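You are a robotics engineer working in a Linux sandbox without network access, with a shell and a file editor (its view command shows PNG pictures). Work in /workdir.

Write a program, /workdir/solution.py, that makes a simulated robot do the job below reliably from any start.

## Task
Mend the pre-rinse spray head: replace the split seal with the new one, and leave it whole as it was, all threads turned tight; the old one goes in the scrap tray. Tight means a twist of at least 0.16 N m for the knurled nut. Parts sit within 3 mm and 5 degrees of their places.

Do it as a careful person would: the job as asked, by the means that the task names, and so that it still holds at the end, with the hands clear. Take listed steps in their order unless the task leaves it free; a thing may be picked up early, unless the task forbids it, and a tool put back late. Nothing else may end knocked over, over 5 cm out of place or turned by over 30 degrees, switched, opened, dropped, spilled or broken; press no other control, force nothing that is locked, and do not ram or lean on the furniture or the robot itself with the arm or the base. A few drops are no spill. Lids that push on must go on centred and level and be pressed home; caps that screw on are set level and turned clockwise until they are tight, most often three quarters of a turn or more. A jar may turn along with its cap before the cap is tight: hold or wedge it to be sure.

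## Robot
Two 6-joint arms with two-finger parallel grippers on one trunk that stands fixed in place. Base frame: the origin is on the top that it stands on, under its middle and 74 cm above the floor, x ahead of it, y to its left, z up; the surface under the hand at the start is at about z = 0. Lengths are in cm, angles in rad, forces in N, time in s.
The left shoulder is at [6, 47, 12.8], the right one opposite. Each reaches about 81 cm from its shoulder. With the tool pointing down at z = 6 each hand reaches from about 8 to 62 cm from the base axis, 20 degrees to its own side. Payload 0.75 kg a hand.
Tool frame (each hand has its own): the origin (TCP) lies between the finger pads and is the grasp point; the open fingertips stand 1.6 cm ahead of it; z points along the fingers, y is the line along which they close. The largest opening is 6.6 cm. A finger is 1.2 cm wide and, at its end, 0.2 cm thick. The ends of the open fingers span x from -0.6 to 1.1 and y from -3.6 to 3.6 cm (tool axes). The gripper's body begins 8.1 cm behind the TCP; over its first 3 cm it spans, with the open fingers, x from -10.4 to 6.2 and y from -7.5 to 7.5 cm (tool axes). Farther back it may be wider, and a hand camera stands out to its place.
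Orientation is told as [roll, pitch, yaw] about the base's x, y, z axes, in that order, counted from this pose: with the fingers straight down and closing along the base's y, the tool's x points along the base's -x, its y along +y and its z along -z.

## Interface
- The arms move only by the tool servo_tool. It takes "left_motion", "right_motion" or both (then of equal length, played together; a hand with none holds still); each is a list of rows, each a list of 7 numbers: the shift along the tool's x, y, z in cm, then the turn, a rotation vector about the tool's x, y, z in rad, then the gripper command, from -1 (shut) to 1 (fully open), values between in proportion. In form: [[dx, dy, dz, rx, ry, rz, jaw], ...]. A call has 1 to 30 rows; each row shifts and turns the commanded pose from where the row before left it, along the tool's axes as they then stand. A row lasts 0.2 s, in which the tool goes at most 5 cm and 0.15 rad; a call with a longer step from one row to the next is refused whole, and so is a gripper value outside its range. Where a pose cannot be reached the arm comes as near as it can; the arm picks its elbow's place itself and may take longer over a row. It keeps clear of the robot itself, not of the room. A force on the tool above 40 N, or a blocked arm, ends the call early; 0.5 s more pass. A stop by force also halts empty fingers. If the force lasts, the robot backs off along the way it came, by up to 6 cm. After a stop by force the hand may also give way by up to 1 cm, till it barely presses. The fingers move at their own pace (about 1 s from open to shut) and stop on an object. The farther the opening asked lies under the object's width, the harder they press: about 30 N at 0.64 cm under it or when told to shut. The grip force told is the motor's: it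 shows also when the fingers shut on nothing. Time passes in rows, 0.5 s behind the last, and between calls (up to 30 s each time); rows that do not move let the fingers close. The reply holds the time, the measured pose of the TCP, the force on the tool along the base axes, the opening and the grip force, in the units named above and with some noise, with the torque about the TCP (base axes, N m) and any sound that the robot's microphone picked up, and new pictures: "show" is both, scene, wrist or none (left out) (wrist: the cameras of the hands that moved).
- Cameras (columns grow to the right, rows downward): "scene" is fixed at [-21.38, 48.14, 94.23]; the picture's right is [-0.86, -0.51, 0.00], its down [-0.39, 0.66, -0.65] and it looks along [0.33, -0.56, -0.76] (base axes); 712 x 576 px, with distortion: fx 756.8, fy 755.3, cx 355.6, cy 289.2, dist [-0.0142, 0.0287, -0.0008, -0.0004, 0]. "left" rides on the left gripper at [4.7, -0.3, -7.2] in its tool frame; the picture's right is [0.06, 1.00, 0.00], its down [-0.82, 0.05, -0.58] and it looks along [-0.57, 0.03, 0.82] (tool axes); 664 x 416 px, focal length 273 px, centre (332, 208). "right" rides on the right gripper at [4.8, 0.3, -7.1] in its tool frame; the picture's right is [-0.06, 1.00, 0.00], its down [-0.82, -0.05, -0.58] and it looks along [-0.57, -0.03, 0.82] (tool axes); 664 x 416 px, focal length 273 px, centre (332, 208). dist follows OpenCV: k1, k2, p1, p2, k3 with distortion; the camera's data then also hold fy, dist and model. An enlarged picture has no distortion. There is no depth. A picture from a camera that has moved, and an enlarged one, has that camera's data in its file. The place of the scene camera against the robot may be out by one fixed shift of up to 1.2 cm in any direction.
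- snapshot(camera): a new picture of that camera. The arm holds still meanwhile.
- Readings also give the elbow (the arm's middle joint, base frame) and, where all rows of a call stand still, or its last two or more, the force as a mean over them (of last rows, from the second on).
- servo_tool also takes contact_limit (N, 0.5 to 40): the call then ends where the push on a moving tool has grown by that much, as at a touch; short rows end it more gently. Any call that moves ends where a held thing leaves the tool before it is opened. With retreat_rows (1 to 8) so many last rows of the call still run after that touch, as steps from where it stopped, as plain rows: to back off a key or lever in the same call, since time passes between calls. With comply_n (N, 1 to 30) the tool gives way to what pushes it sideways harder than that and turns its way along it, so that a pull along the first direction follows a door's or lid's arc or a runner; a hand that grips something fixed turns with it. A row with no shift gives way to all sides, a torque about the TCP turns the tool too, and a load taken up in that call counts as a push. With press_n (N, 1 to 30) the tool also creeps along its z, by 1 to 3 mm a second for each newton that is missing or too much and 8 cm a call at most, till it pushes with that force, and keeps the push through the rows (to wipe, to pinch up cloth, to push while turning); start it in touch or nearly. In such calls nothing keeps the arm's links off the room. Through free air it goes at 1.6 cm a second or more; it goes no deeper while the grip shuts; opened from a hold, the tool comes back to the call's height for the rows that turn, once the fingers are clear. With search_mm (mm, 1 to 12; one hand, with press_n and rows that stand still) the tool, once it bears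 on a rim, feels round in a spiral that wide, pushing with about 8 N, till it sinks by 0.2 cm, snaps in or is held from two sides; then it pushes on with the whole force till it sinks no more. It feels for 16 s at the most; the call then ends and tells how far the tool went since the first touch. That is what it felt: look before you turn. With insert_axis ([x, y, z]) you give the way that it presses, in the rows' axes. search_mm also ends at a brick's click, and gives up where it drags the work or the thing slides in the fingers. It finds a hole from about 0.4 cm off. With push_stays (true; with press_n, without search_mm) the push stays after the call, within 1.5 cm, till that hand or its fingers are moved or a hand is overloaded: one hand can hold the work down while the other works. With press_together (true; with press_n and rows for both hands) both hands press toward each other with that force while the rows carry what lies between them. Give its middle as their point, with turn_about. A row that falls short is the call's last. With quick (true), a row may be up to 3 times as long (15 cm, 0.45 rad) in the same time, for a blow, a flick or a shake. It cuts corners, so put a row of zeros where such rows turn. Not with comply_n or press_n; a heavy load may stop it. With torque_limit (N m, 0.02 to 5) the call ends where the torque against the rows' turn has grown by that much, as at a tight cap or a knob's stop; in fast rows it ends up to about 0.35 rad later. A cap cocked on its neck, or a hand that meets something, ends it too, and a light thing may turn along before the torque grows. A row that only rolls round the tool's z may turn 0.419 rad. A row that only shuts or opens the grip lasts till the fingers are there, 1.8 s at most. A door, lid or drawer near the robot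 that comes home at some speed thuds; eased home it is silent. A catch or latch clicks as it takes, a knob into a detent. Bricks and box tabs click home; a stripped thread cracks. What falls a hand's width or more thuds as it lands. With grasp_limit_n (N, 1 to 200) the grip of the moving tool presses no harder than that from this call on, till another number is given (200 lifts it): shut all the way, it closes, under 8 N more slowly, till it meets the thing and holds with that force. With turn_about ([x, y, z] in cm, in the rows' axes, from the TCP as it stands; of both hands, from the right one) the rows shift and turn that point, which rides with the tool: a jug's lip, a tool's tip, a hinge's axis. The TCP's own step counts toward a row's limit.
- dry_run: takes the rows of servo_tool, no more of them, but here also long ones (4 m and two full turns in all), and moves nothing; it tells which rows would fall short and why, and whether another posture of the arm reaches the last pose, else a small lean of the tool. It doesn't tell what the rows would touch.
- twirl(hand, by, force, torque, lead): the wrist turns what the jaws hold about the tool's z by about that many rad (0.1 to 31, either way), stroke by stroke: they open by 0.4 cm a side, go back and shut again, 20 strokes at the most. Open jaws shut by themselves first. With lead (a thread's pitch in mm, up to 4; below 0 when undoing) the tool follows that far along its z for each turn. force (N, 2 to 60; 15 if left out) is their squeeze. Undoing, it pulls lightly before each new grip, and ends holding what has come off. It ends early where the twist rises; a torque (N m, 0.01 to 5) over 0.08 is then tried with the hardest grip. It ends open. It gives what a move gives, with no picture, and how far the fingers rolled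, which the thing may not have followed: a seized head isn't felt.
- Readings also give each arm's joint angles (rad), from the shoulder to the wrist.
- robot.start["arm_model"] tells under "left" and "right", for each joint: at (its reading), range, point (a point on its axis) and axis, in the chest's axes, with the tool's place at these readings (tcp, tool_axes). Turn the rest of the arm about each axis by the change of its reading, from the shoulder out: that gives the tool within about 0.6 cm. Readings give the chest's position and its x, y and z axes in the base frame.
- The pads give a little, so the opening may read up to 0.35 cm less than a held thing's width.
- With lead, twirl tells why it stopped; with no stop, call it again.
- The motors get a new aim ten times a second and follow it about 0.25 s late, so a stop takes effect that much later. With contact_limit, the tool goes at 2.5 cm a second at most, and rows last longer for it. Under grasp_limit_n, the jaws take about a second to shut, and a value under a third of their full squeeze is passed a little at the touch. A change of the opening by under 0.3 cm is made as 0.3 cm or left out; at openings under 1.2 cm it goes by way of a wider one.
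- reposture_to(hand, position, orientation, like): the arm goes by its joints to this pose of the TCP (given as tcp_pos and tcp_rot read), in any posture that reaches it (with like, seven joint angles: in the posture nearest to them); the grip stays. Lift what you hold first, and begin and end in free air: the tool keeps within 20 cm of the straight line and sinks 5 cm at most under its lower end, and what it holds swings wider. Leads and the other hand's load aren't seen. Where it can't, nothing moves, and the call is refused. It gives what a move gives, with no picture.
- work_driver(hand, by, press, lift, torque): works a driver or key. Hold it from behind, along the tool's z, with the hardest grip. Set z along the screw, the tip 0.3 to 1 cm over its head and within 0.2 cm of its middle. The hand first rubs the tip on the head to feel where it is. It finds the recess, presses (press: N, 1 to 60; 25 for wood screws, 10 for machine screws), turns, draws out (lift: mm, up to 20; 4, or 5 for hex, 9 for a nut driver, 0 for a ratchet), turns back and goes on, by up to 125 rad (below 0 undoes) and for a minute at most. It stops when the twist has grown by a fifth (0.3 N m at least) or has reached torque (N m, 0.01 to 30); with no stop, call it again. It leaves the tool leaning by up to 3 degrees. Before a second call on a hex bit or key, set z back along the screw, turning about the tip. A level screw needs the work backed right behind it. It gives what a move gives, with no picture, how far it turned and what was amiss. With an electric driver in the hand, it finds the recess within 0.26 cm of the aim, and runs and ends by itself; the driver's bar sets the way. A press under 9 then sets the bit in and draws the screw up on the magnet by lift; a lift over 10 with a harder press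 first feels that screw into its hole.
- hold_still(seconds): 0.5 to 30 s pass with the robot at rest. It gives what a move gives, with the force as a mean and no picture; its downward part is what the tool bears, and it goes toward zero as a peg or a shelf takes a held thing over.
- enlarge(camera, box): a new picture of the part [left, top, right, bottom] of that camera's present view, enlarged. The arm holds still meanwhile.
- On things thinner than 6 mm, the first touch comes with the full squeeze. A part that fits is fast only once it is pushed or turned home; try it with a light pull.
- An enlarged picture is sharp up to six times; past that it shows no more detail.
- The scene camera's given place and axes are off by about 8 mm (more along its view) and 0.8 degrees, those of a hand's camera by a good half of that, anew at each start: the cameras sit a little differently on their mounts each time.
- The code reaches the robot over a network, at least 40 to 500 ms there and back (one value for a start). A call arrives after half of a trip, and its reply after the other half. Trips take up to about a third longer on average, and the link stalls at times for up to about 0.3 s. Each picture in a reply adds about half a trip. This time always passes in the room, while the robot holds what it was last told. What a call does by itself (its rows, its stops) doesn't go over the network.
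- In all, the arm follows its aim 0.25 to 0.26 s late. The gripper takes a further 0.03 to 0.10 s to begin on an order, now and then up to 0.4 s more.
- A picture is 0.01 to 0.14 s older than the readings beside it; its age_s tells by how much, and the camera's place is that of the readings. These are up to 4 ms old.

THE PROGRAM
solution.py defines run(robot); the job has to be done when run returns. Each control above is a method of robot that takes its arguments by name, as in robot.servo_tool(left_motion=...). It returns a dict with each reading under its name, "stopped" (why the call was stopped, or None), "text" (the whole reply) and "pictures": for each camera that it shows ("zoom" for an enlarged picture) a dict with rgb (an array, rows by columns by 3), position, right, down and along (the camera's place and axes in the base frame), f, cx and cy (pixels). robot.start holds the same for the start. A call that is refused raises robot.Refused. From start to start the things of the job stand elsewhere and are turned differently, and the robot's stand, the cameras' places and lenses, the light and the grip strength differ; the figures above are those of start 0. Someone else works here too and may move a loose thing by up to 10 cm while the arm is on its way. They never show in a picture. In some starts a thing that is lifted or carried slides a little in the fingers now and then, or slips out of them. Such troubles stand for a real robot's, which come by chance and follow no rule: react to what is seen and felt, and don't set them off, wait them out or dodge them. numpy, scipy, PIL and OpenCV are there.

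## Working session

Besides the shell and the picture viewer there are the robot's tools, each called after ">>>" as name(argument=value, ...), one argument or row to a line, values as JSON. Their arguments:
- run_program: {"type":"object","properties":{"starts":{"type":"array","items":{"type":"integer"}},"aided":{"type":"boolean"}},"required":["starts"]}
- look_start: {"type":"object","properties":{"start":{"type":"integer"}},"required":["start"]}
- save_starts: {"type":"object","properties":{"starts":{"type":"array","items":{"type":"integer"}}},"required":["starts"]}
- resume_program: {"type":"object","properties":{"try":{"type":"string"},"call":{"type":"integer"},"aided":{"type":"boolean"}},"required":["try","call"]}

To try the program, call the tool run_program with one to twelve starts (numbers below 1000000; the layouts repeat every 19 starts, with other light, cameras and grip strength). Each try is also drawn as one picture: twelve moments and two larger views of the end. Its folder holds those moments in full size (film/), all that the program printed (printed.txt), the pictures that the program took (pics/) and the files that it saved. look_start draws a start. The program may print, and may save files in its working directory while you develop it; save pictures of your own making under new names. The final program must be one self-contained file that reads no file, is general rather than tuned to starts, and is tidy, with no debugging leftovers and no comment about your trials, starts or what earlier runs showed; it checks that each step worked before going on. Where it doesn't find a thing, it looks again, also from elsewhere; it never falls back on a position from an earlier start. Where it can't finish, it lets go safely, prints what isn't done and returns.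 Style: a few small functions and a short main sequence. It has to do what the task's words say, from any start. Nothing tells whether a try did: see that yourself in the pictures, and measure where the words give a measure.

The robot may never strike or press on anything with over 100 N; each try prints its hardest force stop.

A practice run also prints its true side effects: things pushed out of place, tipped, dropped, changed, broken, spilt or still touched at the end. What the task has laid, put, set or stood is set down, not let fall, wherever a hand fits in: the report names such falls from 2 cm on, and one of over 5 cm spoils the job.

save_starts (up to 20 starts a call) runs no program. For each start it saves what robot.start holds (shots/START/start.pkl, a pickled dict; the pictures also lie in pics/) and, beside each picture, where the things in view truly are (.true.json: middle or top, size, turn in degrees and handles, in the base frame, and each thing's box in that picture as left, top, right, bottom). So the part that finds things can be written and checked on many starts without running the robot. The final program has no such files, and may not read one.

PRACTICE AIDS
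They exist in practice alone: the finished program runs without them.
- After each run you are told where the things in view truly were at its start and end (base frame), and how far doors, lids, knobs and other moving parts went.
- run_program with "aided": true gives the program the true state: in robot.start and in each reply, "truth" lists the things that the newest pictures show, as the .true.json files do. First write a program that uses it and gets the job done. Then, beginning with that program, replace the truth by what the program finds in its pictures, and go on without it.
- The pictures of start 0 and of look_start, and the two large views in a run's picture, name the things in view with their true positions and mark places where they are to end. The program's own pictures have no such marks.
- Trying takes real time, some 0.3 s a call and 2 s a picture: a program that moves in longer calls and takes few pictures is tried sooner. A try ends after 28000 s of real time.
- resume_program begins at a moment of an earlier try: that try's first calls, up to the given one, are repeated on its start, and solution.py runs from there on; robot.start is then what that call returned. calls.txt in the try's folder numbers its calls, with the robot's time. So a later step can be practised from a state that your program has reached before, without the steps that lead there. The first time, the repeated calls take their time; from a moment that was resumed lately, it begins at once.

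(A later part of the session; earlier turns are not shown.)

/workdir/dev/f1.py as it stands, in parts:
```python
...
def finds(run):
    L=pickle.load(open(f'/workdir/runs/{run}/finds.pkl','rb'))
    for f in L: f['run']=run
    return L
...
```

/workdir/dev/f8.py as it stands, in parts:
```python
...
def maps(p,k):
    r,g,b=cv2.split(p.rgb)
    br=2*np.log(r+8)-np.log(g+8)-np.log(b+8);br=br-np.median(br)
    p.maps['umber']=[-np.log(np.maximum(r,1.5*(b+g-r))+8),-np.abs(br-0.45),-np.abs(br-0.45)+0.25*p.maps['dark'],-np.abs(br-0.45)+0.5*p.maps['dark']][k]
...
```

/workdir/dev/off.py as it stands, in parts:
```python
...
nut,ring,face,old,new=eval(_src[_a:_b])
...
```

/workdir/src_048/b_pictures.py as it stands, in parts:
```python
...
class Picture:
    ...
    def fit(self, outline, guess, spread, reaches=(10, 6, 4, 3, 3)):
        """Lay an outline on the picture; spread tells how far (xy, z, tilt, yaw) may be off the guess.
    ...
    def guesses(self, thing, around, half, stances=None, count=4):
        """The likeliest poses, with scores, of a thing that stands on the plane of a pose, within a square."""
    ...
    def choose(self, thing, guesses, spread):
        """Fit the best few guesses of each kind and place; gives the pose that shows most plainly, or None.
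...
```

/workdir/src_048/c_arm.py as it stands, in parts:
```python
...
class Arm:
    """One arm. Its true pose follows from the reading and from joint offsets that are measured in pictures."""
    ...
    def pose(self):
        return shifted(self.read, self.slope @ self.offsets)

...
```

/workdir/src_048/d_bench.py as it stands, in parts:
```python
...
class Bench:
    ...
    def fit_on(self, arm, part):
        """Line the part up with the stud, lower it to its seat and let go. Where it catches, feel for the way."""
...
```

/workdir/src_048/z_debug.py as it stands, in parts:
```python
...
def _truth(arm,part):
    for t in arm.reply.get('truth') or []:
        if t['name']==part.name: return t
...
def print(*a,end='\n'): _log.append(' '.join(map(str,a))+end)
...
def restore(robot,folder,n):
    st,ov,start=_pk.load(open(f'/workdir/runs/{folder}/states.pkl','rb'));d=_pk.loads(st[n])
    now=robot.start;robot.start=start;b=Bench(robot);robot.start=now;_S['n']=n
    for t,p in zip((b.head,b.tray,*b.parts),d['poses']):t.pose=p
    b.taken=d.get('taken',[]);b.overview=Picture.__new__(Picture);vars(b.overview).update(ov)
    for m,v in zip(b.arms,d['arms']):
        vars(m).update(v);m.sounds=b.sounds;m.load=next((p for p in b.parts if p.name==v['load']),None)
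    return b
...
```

```bash
cd /workdir; grep -n "fit_on.*new seal" -A40 runs/048_start93/log.txt | head -70; grep -h "held new seal" runs/04[6-8]*/log.txt | awk '{for(i=1;i<=NF;i++) if($i=="w") print $(i+1)}' | sort -n | uniq -c | awk '{printf "%s:%s ", $2,$1}'
```

```text
98:  fit_on left new seal [403 529s]
99-   held new seal 0.96 [ 0.35 -0.    1.81] [-0.05  0.01] w 1.7 bel [12.64  8.13 15.03]  true [12.7, 7.0, 15.0] tilt 1
100-   held new seal 0.92 [ 0.37 -0.    1.77] [-0.18  0.08] w 1.7 bel [12.48  8.04 11.3 ]  true [12.6, 6.9, 11.2] tilt 1
101-   STOP
102-     [411 537s] left 1 rows [-0.09  0.29  1.83 -0.03  0.   -0.01] jaw -1.00 -> [13.06, 6.93, 10.55] F [-1.3, 0.4, 24.4] w 1.54 
103-     [412 538s] left 1 rows [ 0.09  0.36 -1.06  0.02 -0.    0.  ] jaw -1.00 -> [13.1, 6.94, 10.47] F [2.4, -18.1, 16.3] w 1.61 
104-     [413 539s] left 1 rows [ 0.08  0.19  0.06 -0.03  0.    0.  ] jaw -1.00 -> [13.11, 6.96, 10.46] F [1.6, -9.9, 4.6] w 1.56 
105-     [414 540s] left 1 rows [ 0.09  0.35  0.21 -0.03  0.    0.  ] jaw -1.00 -> [13.11, 6.94, 10.45] F [1.7, -14.9, 3.2] w 1.56 
106-     [415 541s] left 1 rows [ 0.17  0.56 -0.96  0.02 -0.    0.  ] jaw -1.00 -> [13.1, 6.94, 10.46] F [-1.0, 2.6, -1.8] w 1.56 stopped in row 1 (left hand): the force on the tool passed its limit a
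107-Again, since stopped in row 1 (left hand): the force on the tool passed its limit at 40 N (the readings are from after the stop); the commanded pose is now the measured one.
108:  fit_on left new seal [416 542s]
109-Again, since the new seal slipped out of the fingers.
110-  find left new seal [417 544s]
111-   reg 0.96 err [-0.17  0.76 -0.23 -1.06 -2.29 -2.01] z 16.2
112-   reg 0.95 err [-0.15  0.75 -0.22 -0.98 -2.3  -2.13] z 14.4
113-   fitted new seal False 0.06 [0.03 0.09 7.07 0.36 0.15 0.93]
114-   grasp [-0.52 -0.68]
115-   sight new seal False 0.36 [12.53  8.18  0.  ] tilt 0.0 -0.0 z 16.2  true [11.3, -15.6, 0.5] tilt 0
116-Again, since the new seal wasn't where it was last seen.
117-  find right new seal [505 699s]
118-   sight new seal True 1.0 [ 11.44 -14.53  -0.3 ] tilt 0.0 0.0 z 15.9  true [11.3, -15.6, 0.5] tilt 0
119-  pick right new seal [509 706s]
120-   sight new seal True 1.0 [ 11.38 -14.47  -0.19] tilt 0.2 0.0 z 5.7  true [11.3, -15.6, 0.5] tilt 0
121-   sight new seal True 1.0 [ 11.33 -14.43  -0.15] tilt 0.5 0.0 z 2.9  true [11.3, -15.6, 0.5] tilt 0
122-   creep False [-0.05  0.1   0.02] F [-1.1, -8.4, 1.6]
123-   shut 1.73 33.0
124-  lay_down right new seal [528 725s]
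125-   place [24.5 -0.9  0. ] 0
126-   held new seal 1.0 [ 0.32 -0.    1.87] [-0.78 -0.2 ] w 1.73 bel [24.01 -0.79 14.29]  true [24.1, -2.1, 14.4] tilt 1
127-   creep False [ 0.02  0.21 -0.08] F [5.1, 14.8, 9.8]
128-  find left new seal [546 749s]
129-   sight new seal True 1.0 [24.65 -1.02 -0.3 ] tilt 0.1 0.0 z 16.0  true [24.6, -2.1, 0.5] tilt 0
130-  pick left new seal [550 756s]
131-   sight new seal True 1.0 [24.52 -1.09 -0.16] tilt 0.3 0.0 z 5.6  true [24.6, -2.1, 0.5] tilt 0
132-   sight new seal True 1.0 [24.52 -1.1  -0.13] tilt 0.4 0.0 z 2.8  true [24.6, -2.1, 0.5] tilt 0
133-   creep False [-0.04 -0.   -0.  ] F [1.0, -2.4, 4.0]
134-   shut 1.7 33.6
135:  fit_on left new seal [561 769s]
136-   held new seal 0.96 [ 0.36 -0.    1.72] [-0.47 -0.29] w 1.7 bel [12.48  8.19 14.82]  true [12.6, 7.1, 14.8] tilt 1
137-   held new seal 0.94 [ 0.37 -0.    1.68] [-0.63  0.16] w 1.7 bel [12.49  8.01 11.5 ]  true [12.6, 6.9, 11.4] tilt 1
138-   held new seal 1.0 [ 0.4  -0.01  1.65] [-1.05  0.4 ] w 3.36 bel [12.39  8.22  8.91]  true [12.6, 7.1, 8.8] tilt 1
139-   creep True [-0.09 -0.04  0.15] F [-4.5, 5.4, 1.5]
140-  find left new seal [581 788s]
141-   reg 0.95 err [-0.22  0.78 -0.23 -1.05 -2.37 -2.06] z 16.2
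142-   reg 0.95 err [-0.18  0.78 -0.23 -1.05 -2.35 -2.19] z 14.3
143-   fitted new seal True 1.0 [ 0.02  0.04 -0.12 -0.41  0.22  0.  ]
144-  find left spray face [586 793s]
145-   grasp [-0.7  0. ]
146-   sight spray face True 0.79 [14.15 -3.54 -0.6 ] tilt 0.2 45.0 z 16.2  true [14.1, -4.6, 0.5] tilt 0
147-  pick left spray face [590 799s]
148-   grasp [1.05 0.  ]
149-   sight spray face True 1.0 [13.9  -3.48  0.04] tilt 0.1 30.0 z 5.4  true [14.1, -4.6, 0.5] tilt 0
150-   sight spray face True 1.0 [13.9  -3.52  0.04] tilt 0.2 30.0 z 3.1  true [14.1, -4.6, 0.5] tilt 0
151-   creep False [-0.02  0.32 -0.23] F [-2.8, 15.7, -0.2]
152-   shut 4.58 32.8
153-  fit_on left spray face [604 817s]
154-   held spray face 1.0 [ 0.46 -0.01  1.85] [-1.31  1.02] w 4.58 bel [12.5   8.24 14.78]  true [12.5, 7.1, 14.8] tilt 2
155-   held spray face 1.0 [ 0.46 -0.01  1.85] [-1.35  0.96] w 4.58 bel [12.62  8.09 11.34]  true [12.6, 6.9, 11.4] tilt 1
156-   creep True [-0.02 -0.01  0.07] F [-0.7, 7.8, 0.6]
157-  find left spray face [636 848s]
158-   reg 0.94 err [-0.17  0.75 -0.22 -1.1  -2.44 -2.  ] z 16.5
159-   reg 0.98 err [-0.16  0.76 -0.22 -0.91 -2.3  -2.13] z 14.1
160-   fitted spray face True 1.0 [-0.04  0.04  0.02  0.1  -0.21 29.92]
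161-  find left bumper ring [641 853s]
162-   sight bumper ring True 1.0 [21.46 20.24 -0.18] tilt 1.0 0.0 z 16.1  true [21.3, 19.0, 1.7] tilt 0
163-  pick left bumper ring [646 859s]
164-   sight bumper ring True 0.99 [21.38 20.14 -0.13] tilt 0.6 -0.0 z 8.5  true [21.3, 19.0, 1.7] tilt 0
165-   sight bumper ring True 1.0 [21.33 20.12 -0.1 ] tilt 0.5 0.0 z 5.5  true [21.3, 19.0, 1.7] tilt 0
166-   creep False [-0.   -0.03 -0.02] F [-3.3, 7.3, 1.2]
167-   shut 2.83 29.8
1.69:4 1.7:12 1.71:20 1.72:13 1.73:8 1.74:10 1.75:7 1.76:1 1.78:2 3.34:1 3.36:3 3.38:5 3.39:4 3.4:4 3.41:2 3.42:1 3.43:2 3.44:2 3.45:1 3.46:4 3.47:1 3.48:1 3.49:1 3.5:1 
```

```bash
cd /workdir; grep -l grasp_limit dev/* src_0*/* 2>/dev/null; grep -h -B3 -A6 grasp_limit dev/*.py | head -80; ls dev runs | head -120; cat dev/t_43.py
```

```text
dev/x1.py
        r=robot.servo_tool(left_motion=rows,show='wrist',**o)
        t=[(t['centre'],t['size'],t['tilt']) for t in r.get('truth') or [] if t['name']=='split seal']
        print(tag,r['clock'],r[h+'_tcp_pos'],'w',r[h+'_grip_width'],r[h+'_grasp_force'],r[h+'_force'],t,r['stopped'],[l for l in r['text'].split('\n') if not l.startswith(('left','right','chest','clock'))][:2])
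    J=3.25/3.3-1;go([[0,0,0,0,0,0,J]]*2,'shut',grasp_limit_n=200)
    go([[0,0,-.6,0,0,0,J]]*5,'up')
    for k in range(8): go([[0,0,-.4,0,0,0,J]],'up')
    go([[0,0,0,0,0,0,J]]*10,'wait')
    go([[0,2,-2,0,0,0,J]]*2+[[0,-2,2,0,0,0,J]]*2,'shake')
    for w in (3.0,2.7,2.3,3.0):
        J=w/3.3-1;go([[0,0,0,0,0,0,J]]*4,'to %.1f'%w)
dev:
b1.py
b2.py
b3.py
c1.py
core.py
e1.py
ed.py
edit1.py
f1.py
f10.py
f11.py
f2.py
f3.py
f4.py
f5.py
f6.py
f7.py
f8.py
f9.py
faces.pkl
fit0.py
g1.py
g2.py
geo.py
h1.py
handeye.pkl
inj.py
k1.py
lag.py
lib0.py
m1.py
mk
n1.py
n2.py
n3.py
n4.py
off.py
plot.py
pr
s1.py
s2.py
sheet.py
sheet0.png
sheet1.png
sheet2.png
sheet3.png
shots.py
t.png
t1.png
t_43.py
tile.py
tr
util.py
v1.py
v2.py
x1.py

runs:
002_start1
003_start2
004_start18
005_start18
006_start1
006_start14
006_start18
006_start8
007_start12
008_start14
009_start14
009_start8
010_start14
010_start18
011_start18
012_start18
013_start18
014_start18
015_start18
016_start18
017_start18
017_start7
018_start7
019_start7
020_start18
020_start7
021_start18
021_start7
022_start7
023_start18
023_start7
024_start18
024_start7
025_start7
026_start7
027_start7
028_start18
028_start7
029_start18
030_start0
030_start1
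030_start2
030_start3
030_start4
030_start5
031_start2
032_start10
032_start11
032_start12
032_start6
032_start8
032_start9
033_start1
033_start13
033_start3
033_start6
033_start8
033_start9
034_start13
034_start14
034_start15

def trial(robot):
    b=restore(robot,'043_start43',314)
    b.old.misses=[]
    persist(b.bring,b.old,b.tray)
```

```bash
cd /workdir; cat dev/x1.py; grep -l "^to 2.7\|^shake" runs/*/printed.txt; for f in $(grep -l "^to 2.7\|^shake" runs/*/printed.txt); do echo $f; cut -c1-200 $f | head -40; done
```

```text
def run(robot):
    h='left'
    def go(rows,tag,**o):
        r=robot.servo_tool(left_motion=rows,show='wrist',**o)
        t=[(t['centre'],t['size'],t['tilt']) for t in r.get('truth') or [] if t['name']=='split seal']
        print(tag,r['clock'],r[h+'_tcp_pos'],'w',r[h+'_grip_width'],r[h+'_grasp_force'],r[h+'_force'],t,r['stopped'],[l for l in r['text'].split('\n') if not l.startswith(('left','right','chest','clock'))][:2])
    J=3.25/3.3-1;go([[0,0,0,0,0,0,J]]*2,'shut',grasp_limit_n=200)
    go([[0,0,-.6,0,0,0,J]]*5,'up')
    for k in range(8): go([[0,0,-.4,0,0,0,J]],'up')
    go([[0,0,0,0,0,0,J]]*10,'wait')
    go([[0,2,-2,0,0,0,J]]*2+[[0,-2,2,0,0,0,J]]*2,'shake')
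    for w in (3.0,2.7,2.3,3.0):
        J=w/3.3-1;go([[0,0,0,0,0,0,J]]*4,'to %.1f'%w)
runs/019_start7/printed.txt
runs/019_start7/printed.txt
shut 352.8 [22.57, 1.7, 8.54] w 3.53 11.9 [-0.9, -0.7, 5.8] [([22.5, 2.1, 7.5], [3.6, 3.6, 0.9], 1)] None []
up 354.4 [22.5, 1.89, 10.08] w 3.53 12.2 [-2.6, 7.3, -4.6] [([22.4, 2.3, 9.0], [3.6, 3.6, 0.9], 2)] None []
up 355.2 [22.55, 1.93, 10.3] w 3.53 12.5 [-2.7, 6.2, -5.4] [([22.5, 2.4, 9.3], [3.6, 3.6, 0.9], 3)] None []
up 355.9 [22.58, 1.86, 10.72] w 3.53 11.9 [-3.2, 5.4, -6.5] [([22.5, 2.3, 9.7], [3.6, 3.6, 0.9], 3)] None []
up 356.7 [22.59, 1.87, 11.05] w 3.53 12.4 [-3.3, 5.7, -5.7] [([22.5, 2.3, 10.0], [3.6, 3.6, 0.9], 3)] None []
up 357.5 [22.61, 1.85, 11.28] w 3.53 12.7 [-2.1, 4.8, -7.0] [([22.5, 2.3, 10.2], [3.6, 3.6, 0.9], 3)] None []
up 358.3 [22.57, 1.88, 11.53] w 3.31 1.8 [-2.0, 4.8, -6.7] [([22.5, 2.3, 10.4], [3.6, 3.6, 0.9], 3)] None []
up 359.5 [22.61, 1.85, 11.96] w 3.17 1.1 [-0.4, -2.2, 0.5] [([22.5, 2.3, 10.7], [3.6, 3.6, 0.9], 3)] stopped in row 1 (left hand): the held thing left the tool; the commanded pose is now the measured 
up 360.3 [22.57, 1.92, 11.97] w 3.17 1.2 [0.1, 3.1, -2.2] [([22.5, 2.4, 10.7], [3.6, 3.6, 0.9], 4)] None []
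up 361.1 [22.56, 1.95, 12.23] w 3.17 1.0 [-4.1, 11.0, -5.3] [([22.5, 2.4, 11.0], [3.6, 3.6, 0.9], 4)] None []
wait 363.6 [22.56, 1.94, 12.32] w 3.17 1.0 [-1.8, 5.2, -4.6] [([22.5, 2.4, 11.1], [3.6, 3.6, 0.9], 4)] None []
shake 365.0 [22.52, 2.25, 12.97] w 3.17 1.4 [-5.0, 14.8, -2.6] [([22.4, 2.7, 11.7], [3.6, 3.6, 0.9], 3)] None []
to 3.0 366.6 [22.58, 1.99, 12.93] w 2.94 2.6 [-5.7, 16.2, -4.9] [([22.5, 2.5, 11.5], [3.6, 3.6, 0.9], 3)] None []
to 2.7 368.0 [22.59, 1.96, 12.95] w 2.74 2.9 [-4.1, 13.1, 0.3] [([22.5, 2.4, 11.4], [3.6, 3.6, 0.9], 3)] None []
to 2.3 369.5 [22.58, 1.94, 12.97] w 2.32 0.1 [2.3, -7.3, 2.6] [([22.4, 1.7, 7.9], [3.6, 3.6, 0.9], 15)] stopped in row 3 (left hand): the held thing left the tool; the commanded pose is now the measur
to 3.0 371.1 [22.58, 1.95, 12.95] w 3.0 0.1 [2.4, -6.4, 2.1] [([22.4, 1.9, 7.8], [3.6, 3.6, 0.9], 11)] None []
```

```bash
cd /workdir; sed -n 342,357p runs/048_start87/calls.txt | cut -c1-260; sed -n 403,416p runs/048_start93/calls.txt | cut -c1-260; ls runs/048_start87; sed -n 70,86p runs/048_start87/log.txt
```

```text
342 532.3 s servo_tool
343 534.6 s servo_tool
344 535.7 s servo_tool
345 537.0 s servo_tool
346 538.6 s servo_tool
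347 539.7 s servo_tool
348 540.8 s servo_tool
349 541.9 s servo_tool
350 543.2 s servo_tool
351 544.4 s servo_tool
352 545.5 s servo_tool
353 546.6 s servo_tool
354 547.8 s servo_tool
355 548.8 s servo_tool
356 550.1 s servo_tool
357 552.0 s hold_still
403 528.8 s servo_tool
404 530.6 s servo_tool
405 531.5 s servo_tool
406 532.6 s servo_tool
407 533.5 s servo_tool
408 534.3 s servo_tool
409 535.2 s servo_tool
410 536.1 s servo_tool
411 537.1 s servo_tool
412 537.9 s servo_tool
413 538.7 s servo_tool
414 539.6 s servo_tool
415 540.7 s servo_tool
416 542.4 s hold_still
calls.txt
film
film.png
finds.pkl
log.txt
pics
printed.txt
solution.py
states.pkl
   sight scrap tray True 1.0 [ 9.5  26.06 -0.12] tilt 0.2 75.0 z 16.0  true [7.9, 26.0, 1.3] tilt 0
   held split seal 0.83 [0.35 0.01 2.68] [3.47 0.88] w 1.68 bel [ 9.25 26.14  7.9 ]  true [7.7, 26.0, 8.2] tilt 1
   sight scrap tray True 1.0 [ 9.44 26.05 -0.12] tilt 0.2 75.0 z 10.1  true [7.9, 26.0, 1.3] tilt 0
   creep False [ 0.1   0.01 -0.15] F [-0.1, 7.2, 2.1]
  find left split seal [315 489s]
   grasp [-0.55  0.  ]
   sight split seal True 0.94 [ 9.6  26.02 -0.36] tilt 0.1 0.0 z 16.2  true [7.8, 26.0, 0.9] tilt 0
   sight scrap tray True 1.0 [ 9.48 25.96 -0.13] tilt 0.6 75.0 z 16.3  true [7.9, 25.9, 1.3] tilt 0
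  find right new seal [323 504s]
   sight new seal True 1.0 [ 25.54 -19.96  -0.34] tilt 0.1 0.0 z 16.3  true [23.6, -19.6, 0.5] tilt 0
  pick right new seal [326 510s]
   sight new seal True 1.0 [ 25.39 -19.76  -0.23] tilt 0.2 0.0 z 5.6  true [23.6, -19.6, 0.5] tilt 0
   sight new seal True 1.0 [ 25.34 -19.71  -0.25] tilt 0.3 0.0 z 2.7  true [23.6, -19.6, 0.5] tilt 0
   creep False [-0.07 -0.21 -0.02] F [-6.9, -9.4, 3.1]
   shut 1.72 33.2
  fit_on right new seal [342 532s]
   held new seal 0.98 [0.32 0.   1.75] [ 1.21 -0.08] w 1.72 bel [14.68 -2.49 14.87]  true [12.5, -2.7, 14.8] tilt 2
```

```bash
cd /workdir; cat > dev/t_87.py <<'E'

def trial(robot):
    b=restore(robot,'048_start87',342)
    arm=b.arms[1]
    sv=Arm.servo
    def servo(a,rows,**o):
        try: sv(a,rows,**o)
        finally:
            t=_truth(a,b.new)
            print(_H[-1],'| pose',a.pose[:3,3],'seal-head',(a.pose@a.held)[:3,3]-b.head.pose[:3,3], t and t['centre'])
    Arm.servo=servo
    print(b.head.pose[:3,3])
    try: b.fit_on(arm,b.new)
    except Retry as e: print(e)
E
dev/mk dev/t_87.py
```

```text
1267 solution.py
```

>>> resume_program(
  try="048_start87",
  call=342,
  aided=true,
)

```text
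start 87: the program ran to its end; ended at 550 s after 13 calls; force stops 1, the hardest at 40 N; side effects: spray seal is still touched; picture: runs/049_start87/film.png
truly, at the start (base frame, cm): new seal middle [23.6, -19.6, 0.5], turned -61.0 degrees; spray face middle [12.5, -3.0, 8.4], turned -90.0 degrees; bumper ring middle [12.5, -3.0, 7.7], turned -90.0 degrees; knurled nut middle [12.5, -3.0, 9.9], turned -90.0 degrees; spray scrap top [7.9, 26.0, 0.4], turned -105.0 degrees; leaflet middle [51.1, -8.9, 13.3], turned -93.0 degrees; scrap tray middle [7.9, 26.0, 1.3], turned -105.0 degrees
truly, at the end (base frame, cm): new seal middle [12.6, -2.2, 9.7], turned -3.0 degrees; spray face middle [20.7, -28.2, 0.5], turned -90.0 degrees; bumper ring middle [12.9, -16.7, 1.7], turned -90.0 degrees; knurled nut middle [19.1, -17.8, 1.1], turned 116.0 degrees; split seal middle [7.8, 26.0, 0.9], turned -76.0 degrees; spray scrap top [7.9, 25.9, 0.4], turned -105.0 degrees; scrap tray middle [7.9, 25.9, 1.3], turned -105.0 degrees; leaflet middle [51.1, -8.9, 13.3], turned -93.0 degrees
 -3.2, 11.7]
     [348 541s] right 1 rows [ 0.09  0.17  0.22  0.    0.   -0.  ] jaw -1.00 -> [12.76, -2.8, 13.19] F [-0.6, -7.5, -2.7] w 1.72  | pose [15.05 -2.91 13.02] seal-head [-0.   -0.1  11.28] [12.5, -3.1, 11.7]
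     [349 542s] right 1 rows [0. 0. 0. 0. 0. 0.] jaw -1.00 -> [12.75, -2.77, 13.22] F [-0.4, -4.9, -2.9] w 1.72  | pose [15.04 -2.88 13.05] seal-head [-0.01 -0.07 11.31] [12.5, -3.1, 11.8]
   held new seal 0.96 [0.35 0.01 1.69] [ 0.89 -0.26] w 1.72 bel [14.66 -2.87 11.82]  true [12.5, -3.1, 11.8] tilt 0
     [350 543s] right 1 rows [-0.12 -0.16  2.93  0.01 -0.    0.01] jaw -1.00 -> [12.74, -2.35, 12.31] F [1.4, 4.7, 21.0] w 1.76  | pose [15.04 -2.46 12.14] seal-head [-0.04  0.4  10.45] [12.5, -2.6, 10.9]
     [351 544s] right 1 rows [-0.12 -0.37  1.84  0.03 -0.    0.  ] jaw -1.00 -> [12.72, -2.28, 12.14] F [1.7, 1.5, 36.2] w 1.79  | pose [15.02 -2.39 11.97] seal-head [-0.05  0.47 10.28] [12.5, -2.6, 10.8]
     [352 545s] right 1 rows [-0.28 -0.39  1.68  0.04  0.    0.01] jaw -1.00 -> [12.76, -2.44, 10.4] F [-1.0, -0.2, 23.8] w 1.68  | pose [15.05 -2.56 10.23] seal-head [-0.02  0.26  8.55] [12.6, -2.8, 9.8]
     [353 547s] right 1 rows [-0.   -0.24 -1.22 -0.02 -0.    0.  ] jaw -1.00 -> [12.78, -2.25, 9.82] F [2.7, 28.9, 13.5] w 1.64  | pose [15.07 -2.37  9.65] seal-head [-0.    0.46  7.96] [12.6, -2.6, 9.6]
   STOP
     [350 543s] right 1 rows [-0.12 -0.16  2.93  0.01 -0.    0.01] jaw -1.00 -> [12.74, -2.35, 12.31] F [1.4, 4.7, 21.0] w 1.76 
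     [351 544s] right 1 rows [-0.12 -0.37  1.84  0.03 -0.    0.  ] jaw -1.00 -> [12.72, -2.28, 12.14] F [1.7, 1.5, 36.2] w 1.79 
     [352 545s] right 1 rows [-0.28 -0.39  1.68  0.04  0.    0.01] jaw -1.00 -> [12.76, -2.44, 10.4] F [-1.0, -0.2, 23.8] w 1.68 
     [353 547s] right 1 rows [-0.   -0.24 -1.22 -0.02 -0.    0.  ] jaw -1.00 -> [12.78, -2.25, 9.82] F [2.7, 28.9, 13.5] w 1.64 
     [354 548s] right 1 rows [-0.03 -0.45 -0.62 -0.01 -0.    0.  ] jaw -1.00 -> [12.8, -2.29, 9.73] F [-0.3, -6.6, -5.2] w 1.56 stopped in row 1 (right hand): the force on the tool passed its limit 
     [354 548s] right 1 rows [-0.03 -0.45 -0.62 -0.01 -0.    0.  ] jaw -1.00 -> [12.8, -2.29, 9.73] F [-0.3, -6.6, -5.2] w 1.56 stopped in row 1 (right hand): the force on the tool passed its limit  | pose [15.09 -2.41  9.56] seal-head [0.02 0.44 7.87] [12.6, -2.2, 9.7]
stopped in row 1 (right hand): the force on the tool passed its limit at 40 N (the readings are from after the stop); the commanded pose is now the measured one
```

```bash
cd /workdir; ls -d runs/*start79 runs/*start82 runs/*start86; grep -v "^     \[" runs/047_start79/log.txt | cut -c1-170 | grep -v "reg \|^(" | head -70
```

```text
runs/047_start79
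runs/048_start82
runs/048_start86
 calib left 0.96 [ 4.34 -0.09 -7.25]
 calib right 1.0 [ 5.12  0.54 -7.43]
survey [19 31s] [18.3 -3. ] -0.1 tray [14.53 11.6 ] seal [26.26 -6.53]
   fitted knurled nut True 1.0 [-0.03  0.04  0.59 -0.29 -0.19 -0.  ]
  pick right knurled nut [137 194s]
   creep False [ 0.02 -0.02 -0.18] F [-0.2, -3.0, 2.0]
   shut 2.41 28.4
   creep False [ 0.07  0.02 -0.04] F [0.9, 0.7, -6.7]
  lay_down right knurled nut [151 206s]
   place [ 21.3 -16.5   0. ] 0
   STOP
   SOUND [153 210s] ['thud']
Again, since the knurled nut slipped out of the fingers.
  find right knurled nut [154 212s]
   sight knurled nut True 0.97 [25.61 -7.78 -0.3 ] tilt 86.6 -39.0 z 15.5  true [24.7, -7.3, 1.2] tilt 90
  find right bumper ring [158 216s]
   fitted bumper ring True 0.97 [-0.04  0.01 -0.02 -0.17 -0.44  0.  ]
  pick right bumper ring [164 223s]
   creep False [-0.01 -0.06 -0.03] F [-1.2, -10.7, -0.1]
   SOUND [177 235s] ['pop']
   shut 5.75 29.0
   creep False [ 0.03 -0.06 -0.06] F [2.5, 6.1, -3.8]
  lay_down right bumper ring [186 243s]
   place [ 13.8 -16.5   0. ] 0
   held bumper ring 1.0 [0.27 0.09 2.98] [ 1.62 -2.65] w 5.75 bel [ 13.39 -16.64  14.65]  true [13.0, -16.8, 14.7] tilt 3
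   creep False [ 0.03  0.1  -0.11] F [-1.2, -8.9, 10.7]
  find right bumper ring [202 260s]
   sight bumper ring True 1.0 [ 14.02 -16.5    0.01] tilt 0.5 -0.0 z 16.2  true [13.5, -16.6, 1.7] tilt 0
  find right spray face [205 263s]
   fitted spray face True 1.0 [-0.05  0.06  0.01 -0.03 -0.34 30.38]
  pick right spray face [210 269s]
   creep False [-0.1  -0.08 -0.05] F [-3.8, -9.0, -1.4]
   shut 4.59 28.7
   creep False [-0.03 -0.05  0.05] F [-1.3, 2.3, -4.4]
  lay_down right spray face [225 282s]
   place [ 21.3 -25.5   0. ] 0
   held spray face 1.0 [0.25 0.01 1.86] [ 0.59 -1.48] w 4.59 bel [ 20.94 -25.71  14.36]  true [20.7, -25.5, 14.5] tilt 1
   creep False [ 0.01  0.07 -0.11] F [-4.4, -6.9, 4.5]
  find right spray face [239 298s]
   sight spray face True 0.77 [ 21.47 -25.64  -0.11] tilt 0.1 0.0 z 15.9  true [21.2, -25.3, 0.5] tilt 0
  find left split seal [245 307s]
   fitted split seal True 0.95 [0. 0. 0. 0. 0. 0.]
  pick left split seal [252 316s]
   creep False [-0.01  0.04  0.08] F [-4.6, 15.6, -2.6]
   shut 3.5 28.9
   creep False [-0.12 -0.04  0.12] F [1.6, -8.6, -0.8]
  put_in_tray left split seal [274 336s]
   held split seal 0.88 [0.17 0.02 2.5 ] [ 0.75 -2.2 ] w 1.77 bel [14.25 11.75 13.97]  true [13.7, 11.8, 14.2] tilt 0
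   sight scrap tray True 1.0 [14.3  11.59 -0.08] tilt 0.1 -74.0 z 16.0  true [13.7, 11.7, 1.3] tilt 0
   held split seal 0.9 [0.15 0.02 2.53] [ 1.2  -2.23] w 1.77 bel [14.26 11.77 13.9 ]  true [13.7, 11.8, 14.2] tilt 0
   sight scrap tray True 1.0 [14.3  11.57 -0.08] tilt 0.0 -74.0 z 16.0  true [13.7, 11.7, 1.3] tilt 0
   held split seal 0.88 [0.13 0.02 2.54] [ 2.18 -1.96] w 1.77 bel [14.23 11.59  7.95]  true [13.7, 11.6, 8.2] tilt 0
   sight scrap tray True 1.0 [14.25 11.6  -0.07] tilt 0.3 -74.0 z 10.0  true [13.7, 11.7, 1.3] tilt 0
   creep False [ 0.02 -0.12 -0.07] F [-0.5, 1.8, 2.7]
  find left split seal [291 354s]
   sight split seal True 0.94 [14.4  11.52 -0.24] tilt 0.1 0.0 z 16.4  true [13.7, 11.6, 0.9] tilt 0
   sight scrap tray True 1.0 [14.31 11.59 -0.07] tilt 0.3 -74.0 z 16.4  true [13.7, 11.7, 1.3] tilt 0
  find right new seal [299 366s]
   grasp [-1.57  0.51]
   sight new seal True 0.75 [26.98 -5.18 -0.69] tilt 1.2 0.0 z 15.7  true [26.5, -5.0, 0.5] tilt 0
  pick right new seal [303 372s]
   grasp [-1.57  0.68]
   sight new seal True 0.69 [26.82 -5.24 -0.38] tilt 2.5 0.0 z 5.4  true [26.5, -5.0, 0.5] tilt 0
   STOP
Again, since stopped in row 1 (right hand): the force on the tool passed its limit at 47 N (the readings are from after the stop); the commanded pose is now the measured 
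  find right new seal [312 382s]
   grasp [-1.57  0.68]
   sight new seal True 0.77 [26.82 -5.42 -0.69] tilt 5.7 0.0 z 16.1  true [26.5, -5.0, 0.5] tilt 0
  pick right new seal [316 387s]
   grasp [-1.57  0.51]
```

```bash
cd /workdir; cat dev/f7.py; grep -v "^     \[" runs/048_start82/log.txt | cut -c1-170 | grep -v "reg \|^(" | sed -n 4,22p;  grep -v "^     \[" runs/048_start86/log.txt | cut -c1-170 | grep -v "reg \|^(" | sed -n 8,40p
```

```text
from dev.f1 import *
import sys
# f7 RUN NAME N... : crops with the candidate fits
run,name=sys.argv[1:3];ns=list(map(int,sys.argv[3:]));ims=[];lab=[]
for f in finds(run):
    if name in f['name'] and (not ns or any(abs(f['n']-n)<=1 for n in ns)):
        p=pic(f);t=things[f['name']];t.squash=f['squash'];around,half,rests=f['args'];sp=(f['spread'] or [(0.3,0.015)])[0]
        G=p.guesses(t,around,half,t.rests if rests else None)
        fits=[(s,)+p.fit(t.outline,g,(0.5,*sp,0.2),(5,4,3,2,2)) for s,g in G[:4]]
        print(f['n'],f['name'],'res',f['result'] is not None,sp,[(round(s,2),round(m,2),(q[:3,3]-around[:3,3]).round(1),round(np.degrees(tilt_of(q)))) for s,q,m in fits],f['truth'] and (f['truth'][0]['centre'],f['truth'][0].get('tilt')))
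        best=max(fits,key=lambda e:e[2])[1] if f['result'] is None and fits else f['result'] if f['result'] is not None else around
        c=apply(around if half<5 else best,UP*t.height/2);R=getattr(t,'radius',6)*2
        ims+=[crop(p,c,R,size=300),crop(p,c,R,draw(p,t.outline,best,k=3),size=300)];lab+=[f"{f['n']}",'']
sheet(ims[:24],4,lab)
   fitted knurled nut True 0.98 [-0.05  0.06  0.6   0.26  1.62 -0.01]
  pick left knurled nut [146 203s]
   creep False [ 0.   -0.02  0.03] F [0.4, 5.3, 0.5]
   shut 2.4 28.2
   creep False [-0.02 -0.04  0.13] F [1.1, -4.3, -4.0]
  lay_down left knurled nut [162 217s]
   place [20.4 17.9  0. ] 0
   STOP
Again, since the knurled nut slipped out of the fingers.
  find left knurled nut [165 222s]
   fitted knurled nut False 0.56 [ 0.15 -0.05  5.4  -0.48 -0.55 -0.52]
   grasp [ 0.   -0.17]
   sight knurled nut True 0.66 [20.91  6.72 -0.72] tilt 123.3 167.0 z 16.2  true [12.5, 3.2, 10.5] tilt 69
  find left bumper ring [176 233s]
   fitted bumper ring True 0.87 [-0.04  0.01 -0.   -0.2  -0.38 -0.  ]
  pick left bumper ring [183 241s]
   creep False [ 0.07  0.03 -0.15] F [-0.8, 8.1, -0.1]
   SOUND [199 255s] ['pop']
   shut 5.76 28.2
   creep False [-0.    0.06 -0.  ] F [2.8, 6.2, -5.1]
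  lay_down right knurled nut [146 228s]
   place [ 22.4 -27.    0. ] 0
   STOP
   SOUND [149 233s] ['thud']
Again, since the knurled nut slipped out of the fingers.
  find right knurled nut [149 233s]
   SOUND [150 235s] ['thud']
   fitted knurled nut True 0.79 [  0.02  -0.24   2.04 -60.72  11.07 147.78]
  pick right knurled nut [155 240s]
   grasp [-0.39 -0.68]
   sight knurled nut True 0.77 [ 20.56 -12.63   9.95] tilt 79.9 -25.0 z 18.7  true [71.3, -92.3, -72.7] tilt 90
   sight knurled nut False 0.37 [ 20.56 -12.63   9.95] tilt 79.9 -25.0 z 15.1  true [71.3, -92.3, -72.7] tilt 90
Again, since the knurled nut is no longer under the hand.
  find right knurled nut [161 249s]
   fitted knurled nut True 0.76 [  -0.04    0.16    2.17   54.35   -5.91 -150.38]
  pick right knurled nut [167 256s]
   grasp [ 0.03 -0.68]
   sight knurled nut False 0.59 [ 21.4  -13.41  10.27] tilt 39.3 -163.0 z 18.9  true [71.3, -92.3, -72.7] tilt 90
Again, since the knurled nut is no longer under the hand.
  find right knurled nut [170 261s]
   fitted knurled nut True 0.62 [  -0.08    0.15    2.14   51.6    -8.41 -151.39]
  pick right knurled nut [175 268s]
   sight knurled nut True 0.81 [ 21.23 -13.43  11.24] tilt 37.6 156.0 z 18.8  true [71.3, -92.3, -72.7] tilt 90
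   sight knurled nut True 0.83 [ 20.56 -13.41  11.78] tilt 9.2 0.0 z 16.6  true [71.3, -92.3, -72.7] tilt 90
   creep False [-0.   -0.08 -0.  ] F [0.2, 1.6, 4.3]
Again, since the fingers shut to 0.0 cm, not on the knurled nut.
  find right knurled nut [195 291s]
   fitted knurled nut True 0.83 [ -0.05  -0.23   2.19 -55.26   8.21 149.96]
  pick right knurled nut [200 296s]
   grasp [-0.38  0.  ]
   sight knurled nut True 0.7 [ 21.34 -13.08  11.28] tilt 37.3 136.0 z 18.9  true [71.3, -92.3, -72.7] tilt 90
   sight knurled nut True 0.83 [ 21.11 -12.93  11.69] tilt 46.6 143.0 z 16.7  true [71.3, -92.3, -72.7] tilt 90
```

```bash
cd /workdir; dev/mk; python3 -m dev.f7 048_start82 nut 171 175 | cut -c1-250; cp dev/t.png dev/t1.png; python3 -m dev.f7 048_start86 nut 155 167 200| cut -c1-250; python3 - <<'E'
from PIL import Image
a,b=Image.open('/workdir/dev/t1.png'),Image.open('/workdir/dev/t.png')
c=Image.new('RGB',(max(a.width,b.width),a.height+b.height));c.paste(a,(0,0));c.paste(b,(0,a.height));c.save('/workdir/dev/t.png');print(c.size)
E
```

```text
1253 solution.py
176 knurled nut res True (0.6, 0.25) [(np.float32(0.41), np.float64(0.58), array([7.4, 2.8, 0.5]), 57), (np.float32(0.36), np.float64(0.27), array([10.7, -0.4,  1.6]), 83), (np.float32(0.35), np.float64(0.42), array([8.7, 1.9, 1.2]), 93), (np.float32
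155 knurled nut res False (0.3, 0.03) [(np.float32(0.22), np.float64(0.39), array([-1. ,  0.3,  0.6]), 1), (np.float32(0.21), np.float64(0.33), array([-0.9, -0.1,  0.4]), 1), (np.float32(0.19), np.float64(0.41), array([-1. ,  0.3,  0.7]), 1), (np.flo
155 knurled nut res True (0.6, 0.25) [(np.float32(0.36), np.float64(0.61), array([ 0. , -0.2,  1.7]), 45), (np.float32(0.34), np.float64(0.7), array([-0. ,  0.1,  2.1]), 43), (np.float32(0.34), np.float64(0.41), array([0.5, 0. , 0.8]), 64), (np.float
167 knurled nut res False (0.3, 0.03) [(np.float32(0.22), np.float64(0.38), array([-0.9,  0.3,  0.5]), 1), (np.float32(0.2), np.float64(0.38), array([-0.9, -0.1,  0.5]), 1), (np.float32(0.18), np.float64(0.5), array([-1.1, -0. ,  1.1]), 2), (np.float
167 knurled nut res True (0.6, 0.25) [(np.float32(0.34), np.float64(0.62), array([-0. , -0.2,  1.8]), 42), (np.float32(0.32), np.float64(0.35), array([0.3, 0.1, 1.6]), 63), (np.float32(0.32), np.float64(0.65), array([-0. ,  0.2,  1.9]), 39), (np.floa
200 knurled nut res False (0.3, 0.03) [(np.float32(0.22), np.float64(0.34), array([-0.8,  0.3,  0.4]), 1), (np.float32(0.2), np.float64(0.23), array([-0.7, -0.2,  0.1]), 0), (np.float32(0.18), np.float64(0.43), array([-1. , -0.1,  0.9]), 2), (np.floa
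200 knurled nut res True (0.6, 0.25) [(np.float32(0.34), np.float64(0.67), array([-0.1, -0.2,  1.9]), 40), (np.float32(0.32), np.float64(0.66), array([-0. ,  0.2,  2. ]), 39), (np.float32(0.3), np.float64(0.3), array([0.3, 0. , 1.9]), 67), (np.float3
(1200, 1200)
```

View /workdir/dev/t.png

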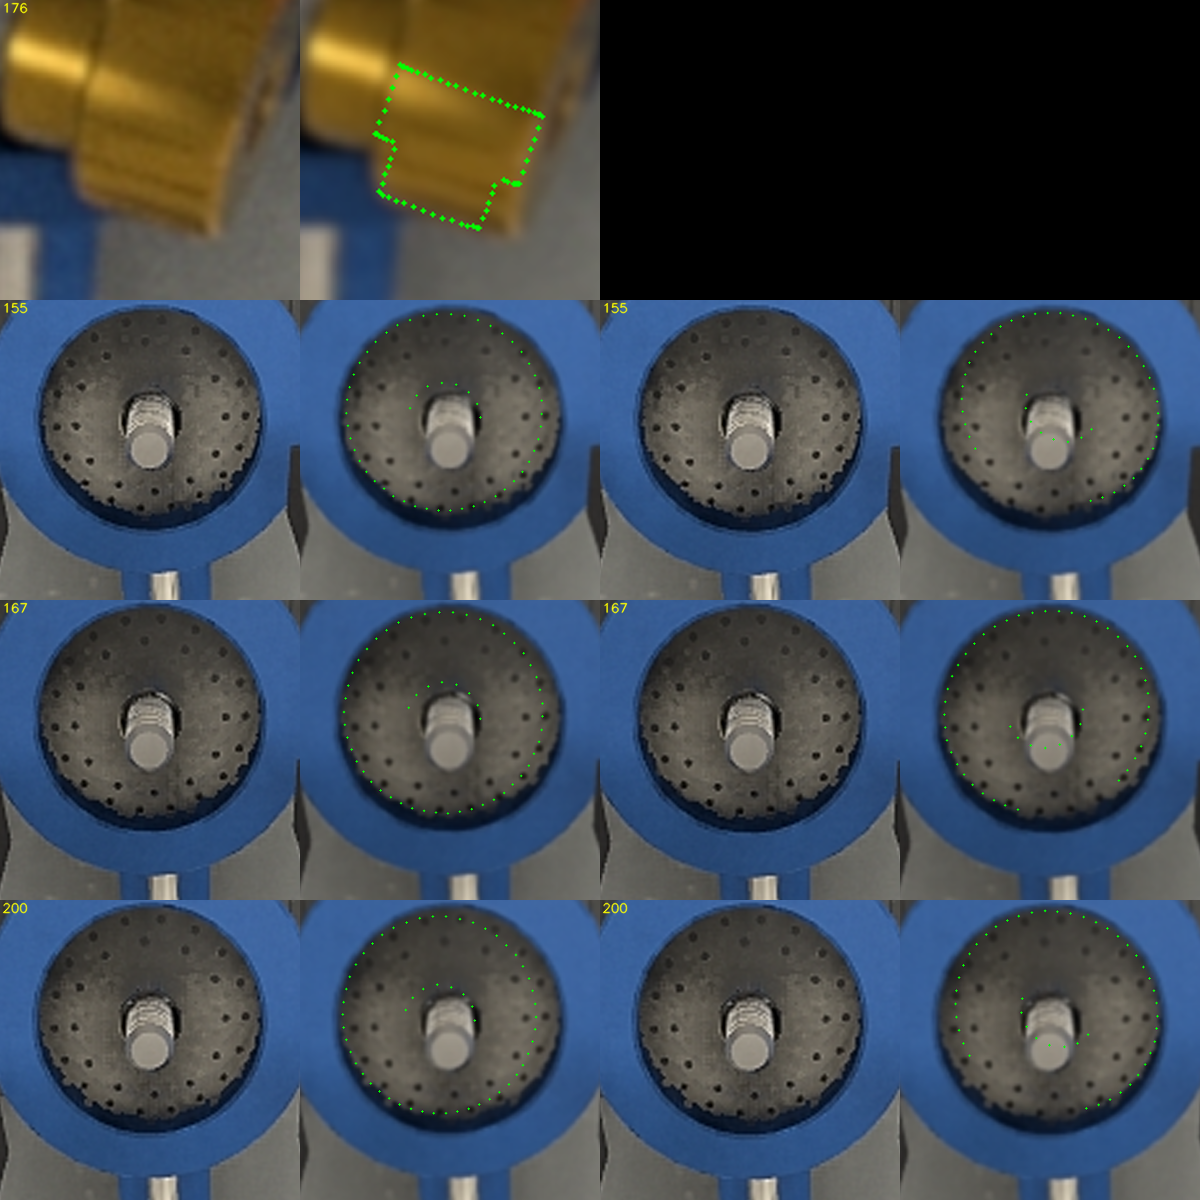

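```bash
cd /workdir; cat dev/f1.py; grep survey runs/048_start82/log.txt; python3 - <<'E'
import sys;sys.path.insert(0,'/workdir')
from dev.f1 import *
print([(f['n'],f['name'],f['result'] is not None) for f in finds('048_start82') if 160<f['n']<180])
E
python3 -m dev.f7 048_start82 nut 173 | cut -c1-600
```

```text
from dev.off import *
import pickle,sys,zlib,json,glob,os
things={t.name:t for t in (nut,ring,face,old,new,tray)}
_idx={}
def index(run):
    if run not in _idx:
        _idx[run]={}
        for j in glob.glob(f'/workdir/runs/{run}/pics/*.json'):
            if 'true' in j: continue
            d=json.load(open(j));_idx[run].setdefault(tuple(np.round(d['position'],2)),[]).append((j,d))
    return _idx[run]
def finds(run):
    L=pickle.load(open(f'/workdir/runs/{run}/finds.pkl','rb'))
    for f in L: f['run']=run
    return L
def pic(f):
    c=index(f['run'])[tuple(np.round(f['raw'],2))]
    j,d=min(c,key=lambda e:abs(int(os.path.basename(e[0]).split('_')[0])-f['n']))
    d=dict(d,rgb=cv2.imread(j[:-4]+'png')[...,::-1]);p=Picture(d);p.raw=d['rgb']
    p.pose=f['pose'];p.free=np.frombuffer(zlib.decompress(f['free']),np.uint8).reshape(p.free.shape).copy();return p
def crop(p,at,half,im=None,size=200):
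    im=p.raw[...,::-1] if im is None else im;k=im.shape[1]/p.raw.shape[1]
    u=(p.project(np.array(at,float))+.5)*k-.5;r=half*p.focal[0]/norm(np.array(at)-p.pose[:3,3])*k
    M=np.array([[size/2/r,0,size/2-u[0]*size/2/r],[0,size/2/r,size/2-u[1]*size/2/r]])
    return cv2.warpAffine(np.ascontiguousarray(im),M,(size,size),flags=cv2.INTER_CUBIC)
def sheet(ims,cols,labels=None,out='/workdir/dev/t.png'):
    ims=[i.copy() for i in ims]
    for i,l in zip(ims,labels or []): cv2.putText(i,l,(2,12),0,0.42,(0,255,255),1,cv2.LINE_AA)
    ims+=[ims[0]*0]*(-len(ims)%cols)
    cv2.imwrite(out,np.vstack([np.hstack(ims[k:k+cols]) for k in range(0,len(ims),cols)]))
survey [20 32s] [12.9  4.4] 0.2 tray [ 6.59 25.46] seal [ 5.85 -9.29]
[(173, 'knurled nut', False), (173, 'knurled nut', False), (176, 'knurled nut', True)]
173 knurled nut res False (0.3, 0.03) [(np.float32(0.15), np.float64(0.12), array([-0.5, -0.5, -0.2]), 0), (np.float32(0.13), np.float64(0.09), array([-0.3, -0.5, -0.3]), 0), (np.float32(0.09), np.float64(0.13), array([ 0.1, -0. ,  0.1]), 0), (np.float32(0.05), np.float64(0.13), array([ 0.1, -0. ,  0.1]), 0)] ([12.5, 3.2, 10.5], 69)
173 knurled nut res False (0.6, 0.25) [(np.float32(0.41), np.float64(0.27), array([ 0.3, -0.2,  1.5]), 86), (np.float32(0.4), np.float64(0.44), array([ 0.5, -0.1,  0.7]), 66), (np.float32(0.4), np.float64(0.43), array([0.1, 1.2, 1.9]), 178), (np.float32(0.39), np.float64(0.56), array([1.5, 2.2, 0.1]), 84)] ([12.5, 3.2, 10.5], 69)
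```

View /workdir/dev/t.png

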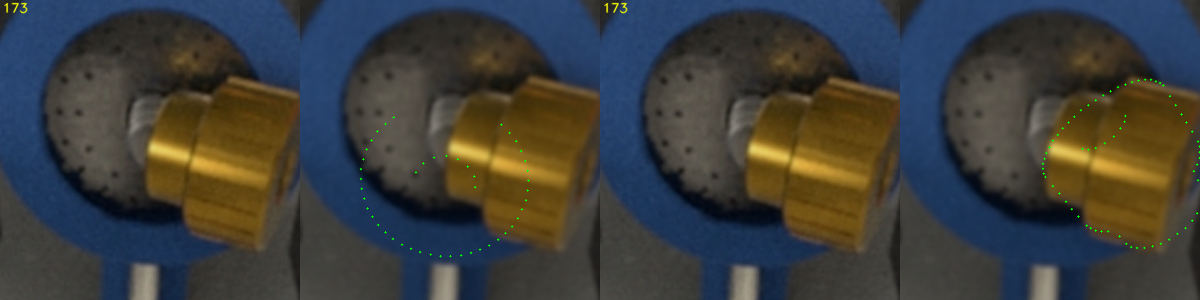

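```bash
cd /workdir; cat dev/off.py | head -30; cat > dev/r1.py <<'E'
# regression of nut finds with variants
from dev.f1 import *
import multiprocessing as mp
def setmap(p,kind):
    r,g,b=cv2.split(p.rgb)
    p.maps['brass']=(g-b)/100 if kind==0 else np.maximum(0.8*g-b,0)/75 if kind==1 else np.maximum(0.9*g-b,0)/90
def one(f):
    try: p=pic(f)
    except KeyError: return None
    around,half,rests=f['args'];out=[]
    for kind,wide in ((0,0),(1,0),(2,0),(1,1)):
        setmap(p,kind);G=p.guesses(nut,around,half,nut.rests if rests else None)
        sp=(f['spread'] or [(0.3,0.015)])[0]
        d=norm(p.pose[:3,3]-around[:3,3])
        nut.reaches=(12,9,7,5,4,3,2,2) if wide and rests and d<14 else (5,4,3,2,2)
        spread=(lambda g:sp) if not rests or around[2,3]>5 or sp==(0.6,0.25) else (lambda g:(0.3,0.015) if g[2,2]>0.9 else (0.05,0.03))
        q=p.choose(nut,G,spread)
        m=0 if q is None else p.fit(nut.outline,q,(0.01,0.01,0.001,0.001),(2,))[1]
        out.append((q,m))
    return f['run'],f['n'],rests,around,f['truth'],f['result'],out
if __name__=='__main__':
    runs=sorted(os.path.basename(r) for r in glob.glob('/workdir/runs/04[0-8]*') if os.path.exists(r+'/finds.pkl'))
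    L=[]
    for r in runs:
        F=[f for f in finds(r) if 'nut' in f['name'] and f['raw']]
        L+=[f for k,f in enumerate(F) if f['args'][2] or k%6==0]
    print(len(L))
    with mp.Pool(os.cpu_count()) as P: R=[x for x in P.map(one,L,8) if x]
    pickle.dump(R,open('/workdir/dev/r1.pkl','wb'))
E
nproc; time OMP_NUM_THREADS=1 python3 -m dev.r1
```

```text
import sys;sys.path.insert(0,'/workdir')
exec(''.join(open(f'/workdir/src/{f}.py').read() for f in('a_geometry','b_pictures')))
from dev.geo import load
from dev.tile import tile
from dev.shots import *
np.set_printoptions(precision=2,suppress=True,linewidth=200)
_src=open('/workdir/src/d_bench.py').read();_a=_src.index('self.new = (')+11;_b=_src.index('))\n',_a)+2

nut,ring,face,old,new=eval(_src[_a:_b])
tray=Tray();head=Head()
def draw(p,outline,pose,im=None,col=(0,255,0),k=1):
    im=cv2.resize(p.rgb[...,::-1].clip(0,255).astype(np.uint8),None,fx=k,fy=k,interpolation=cv2.INTER_CUBIC) if im is None else im
    for _,e in outline(apply(inv(pose),p.pose[:3,3])):
        for u in (p.project(apply(pose,e[:,:3]))+.5)*k-.5: cv2.circle(im,tuple(np.round(u).astype(int)),1 if k>1 else 0,col,-1)
    return im
2
777
Still running in the background as job /tmp/bash_jobs.1000/9c662bde62db (pid 9933).
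```

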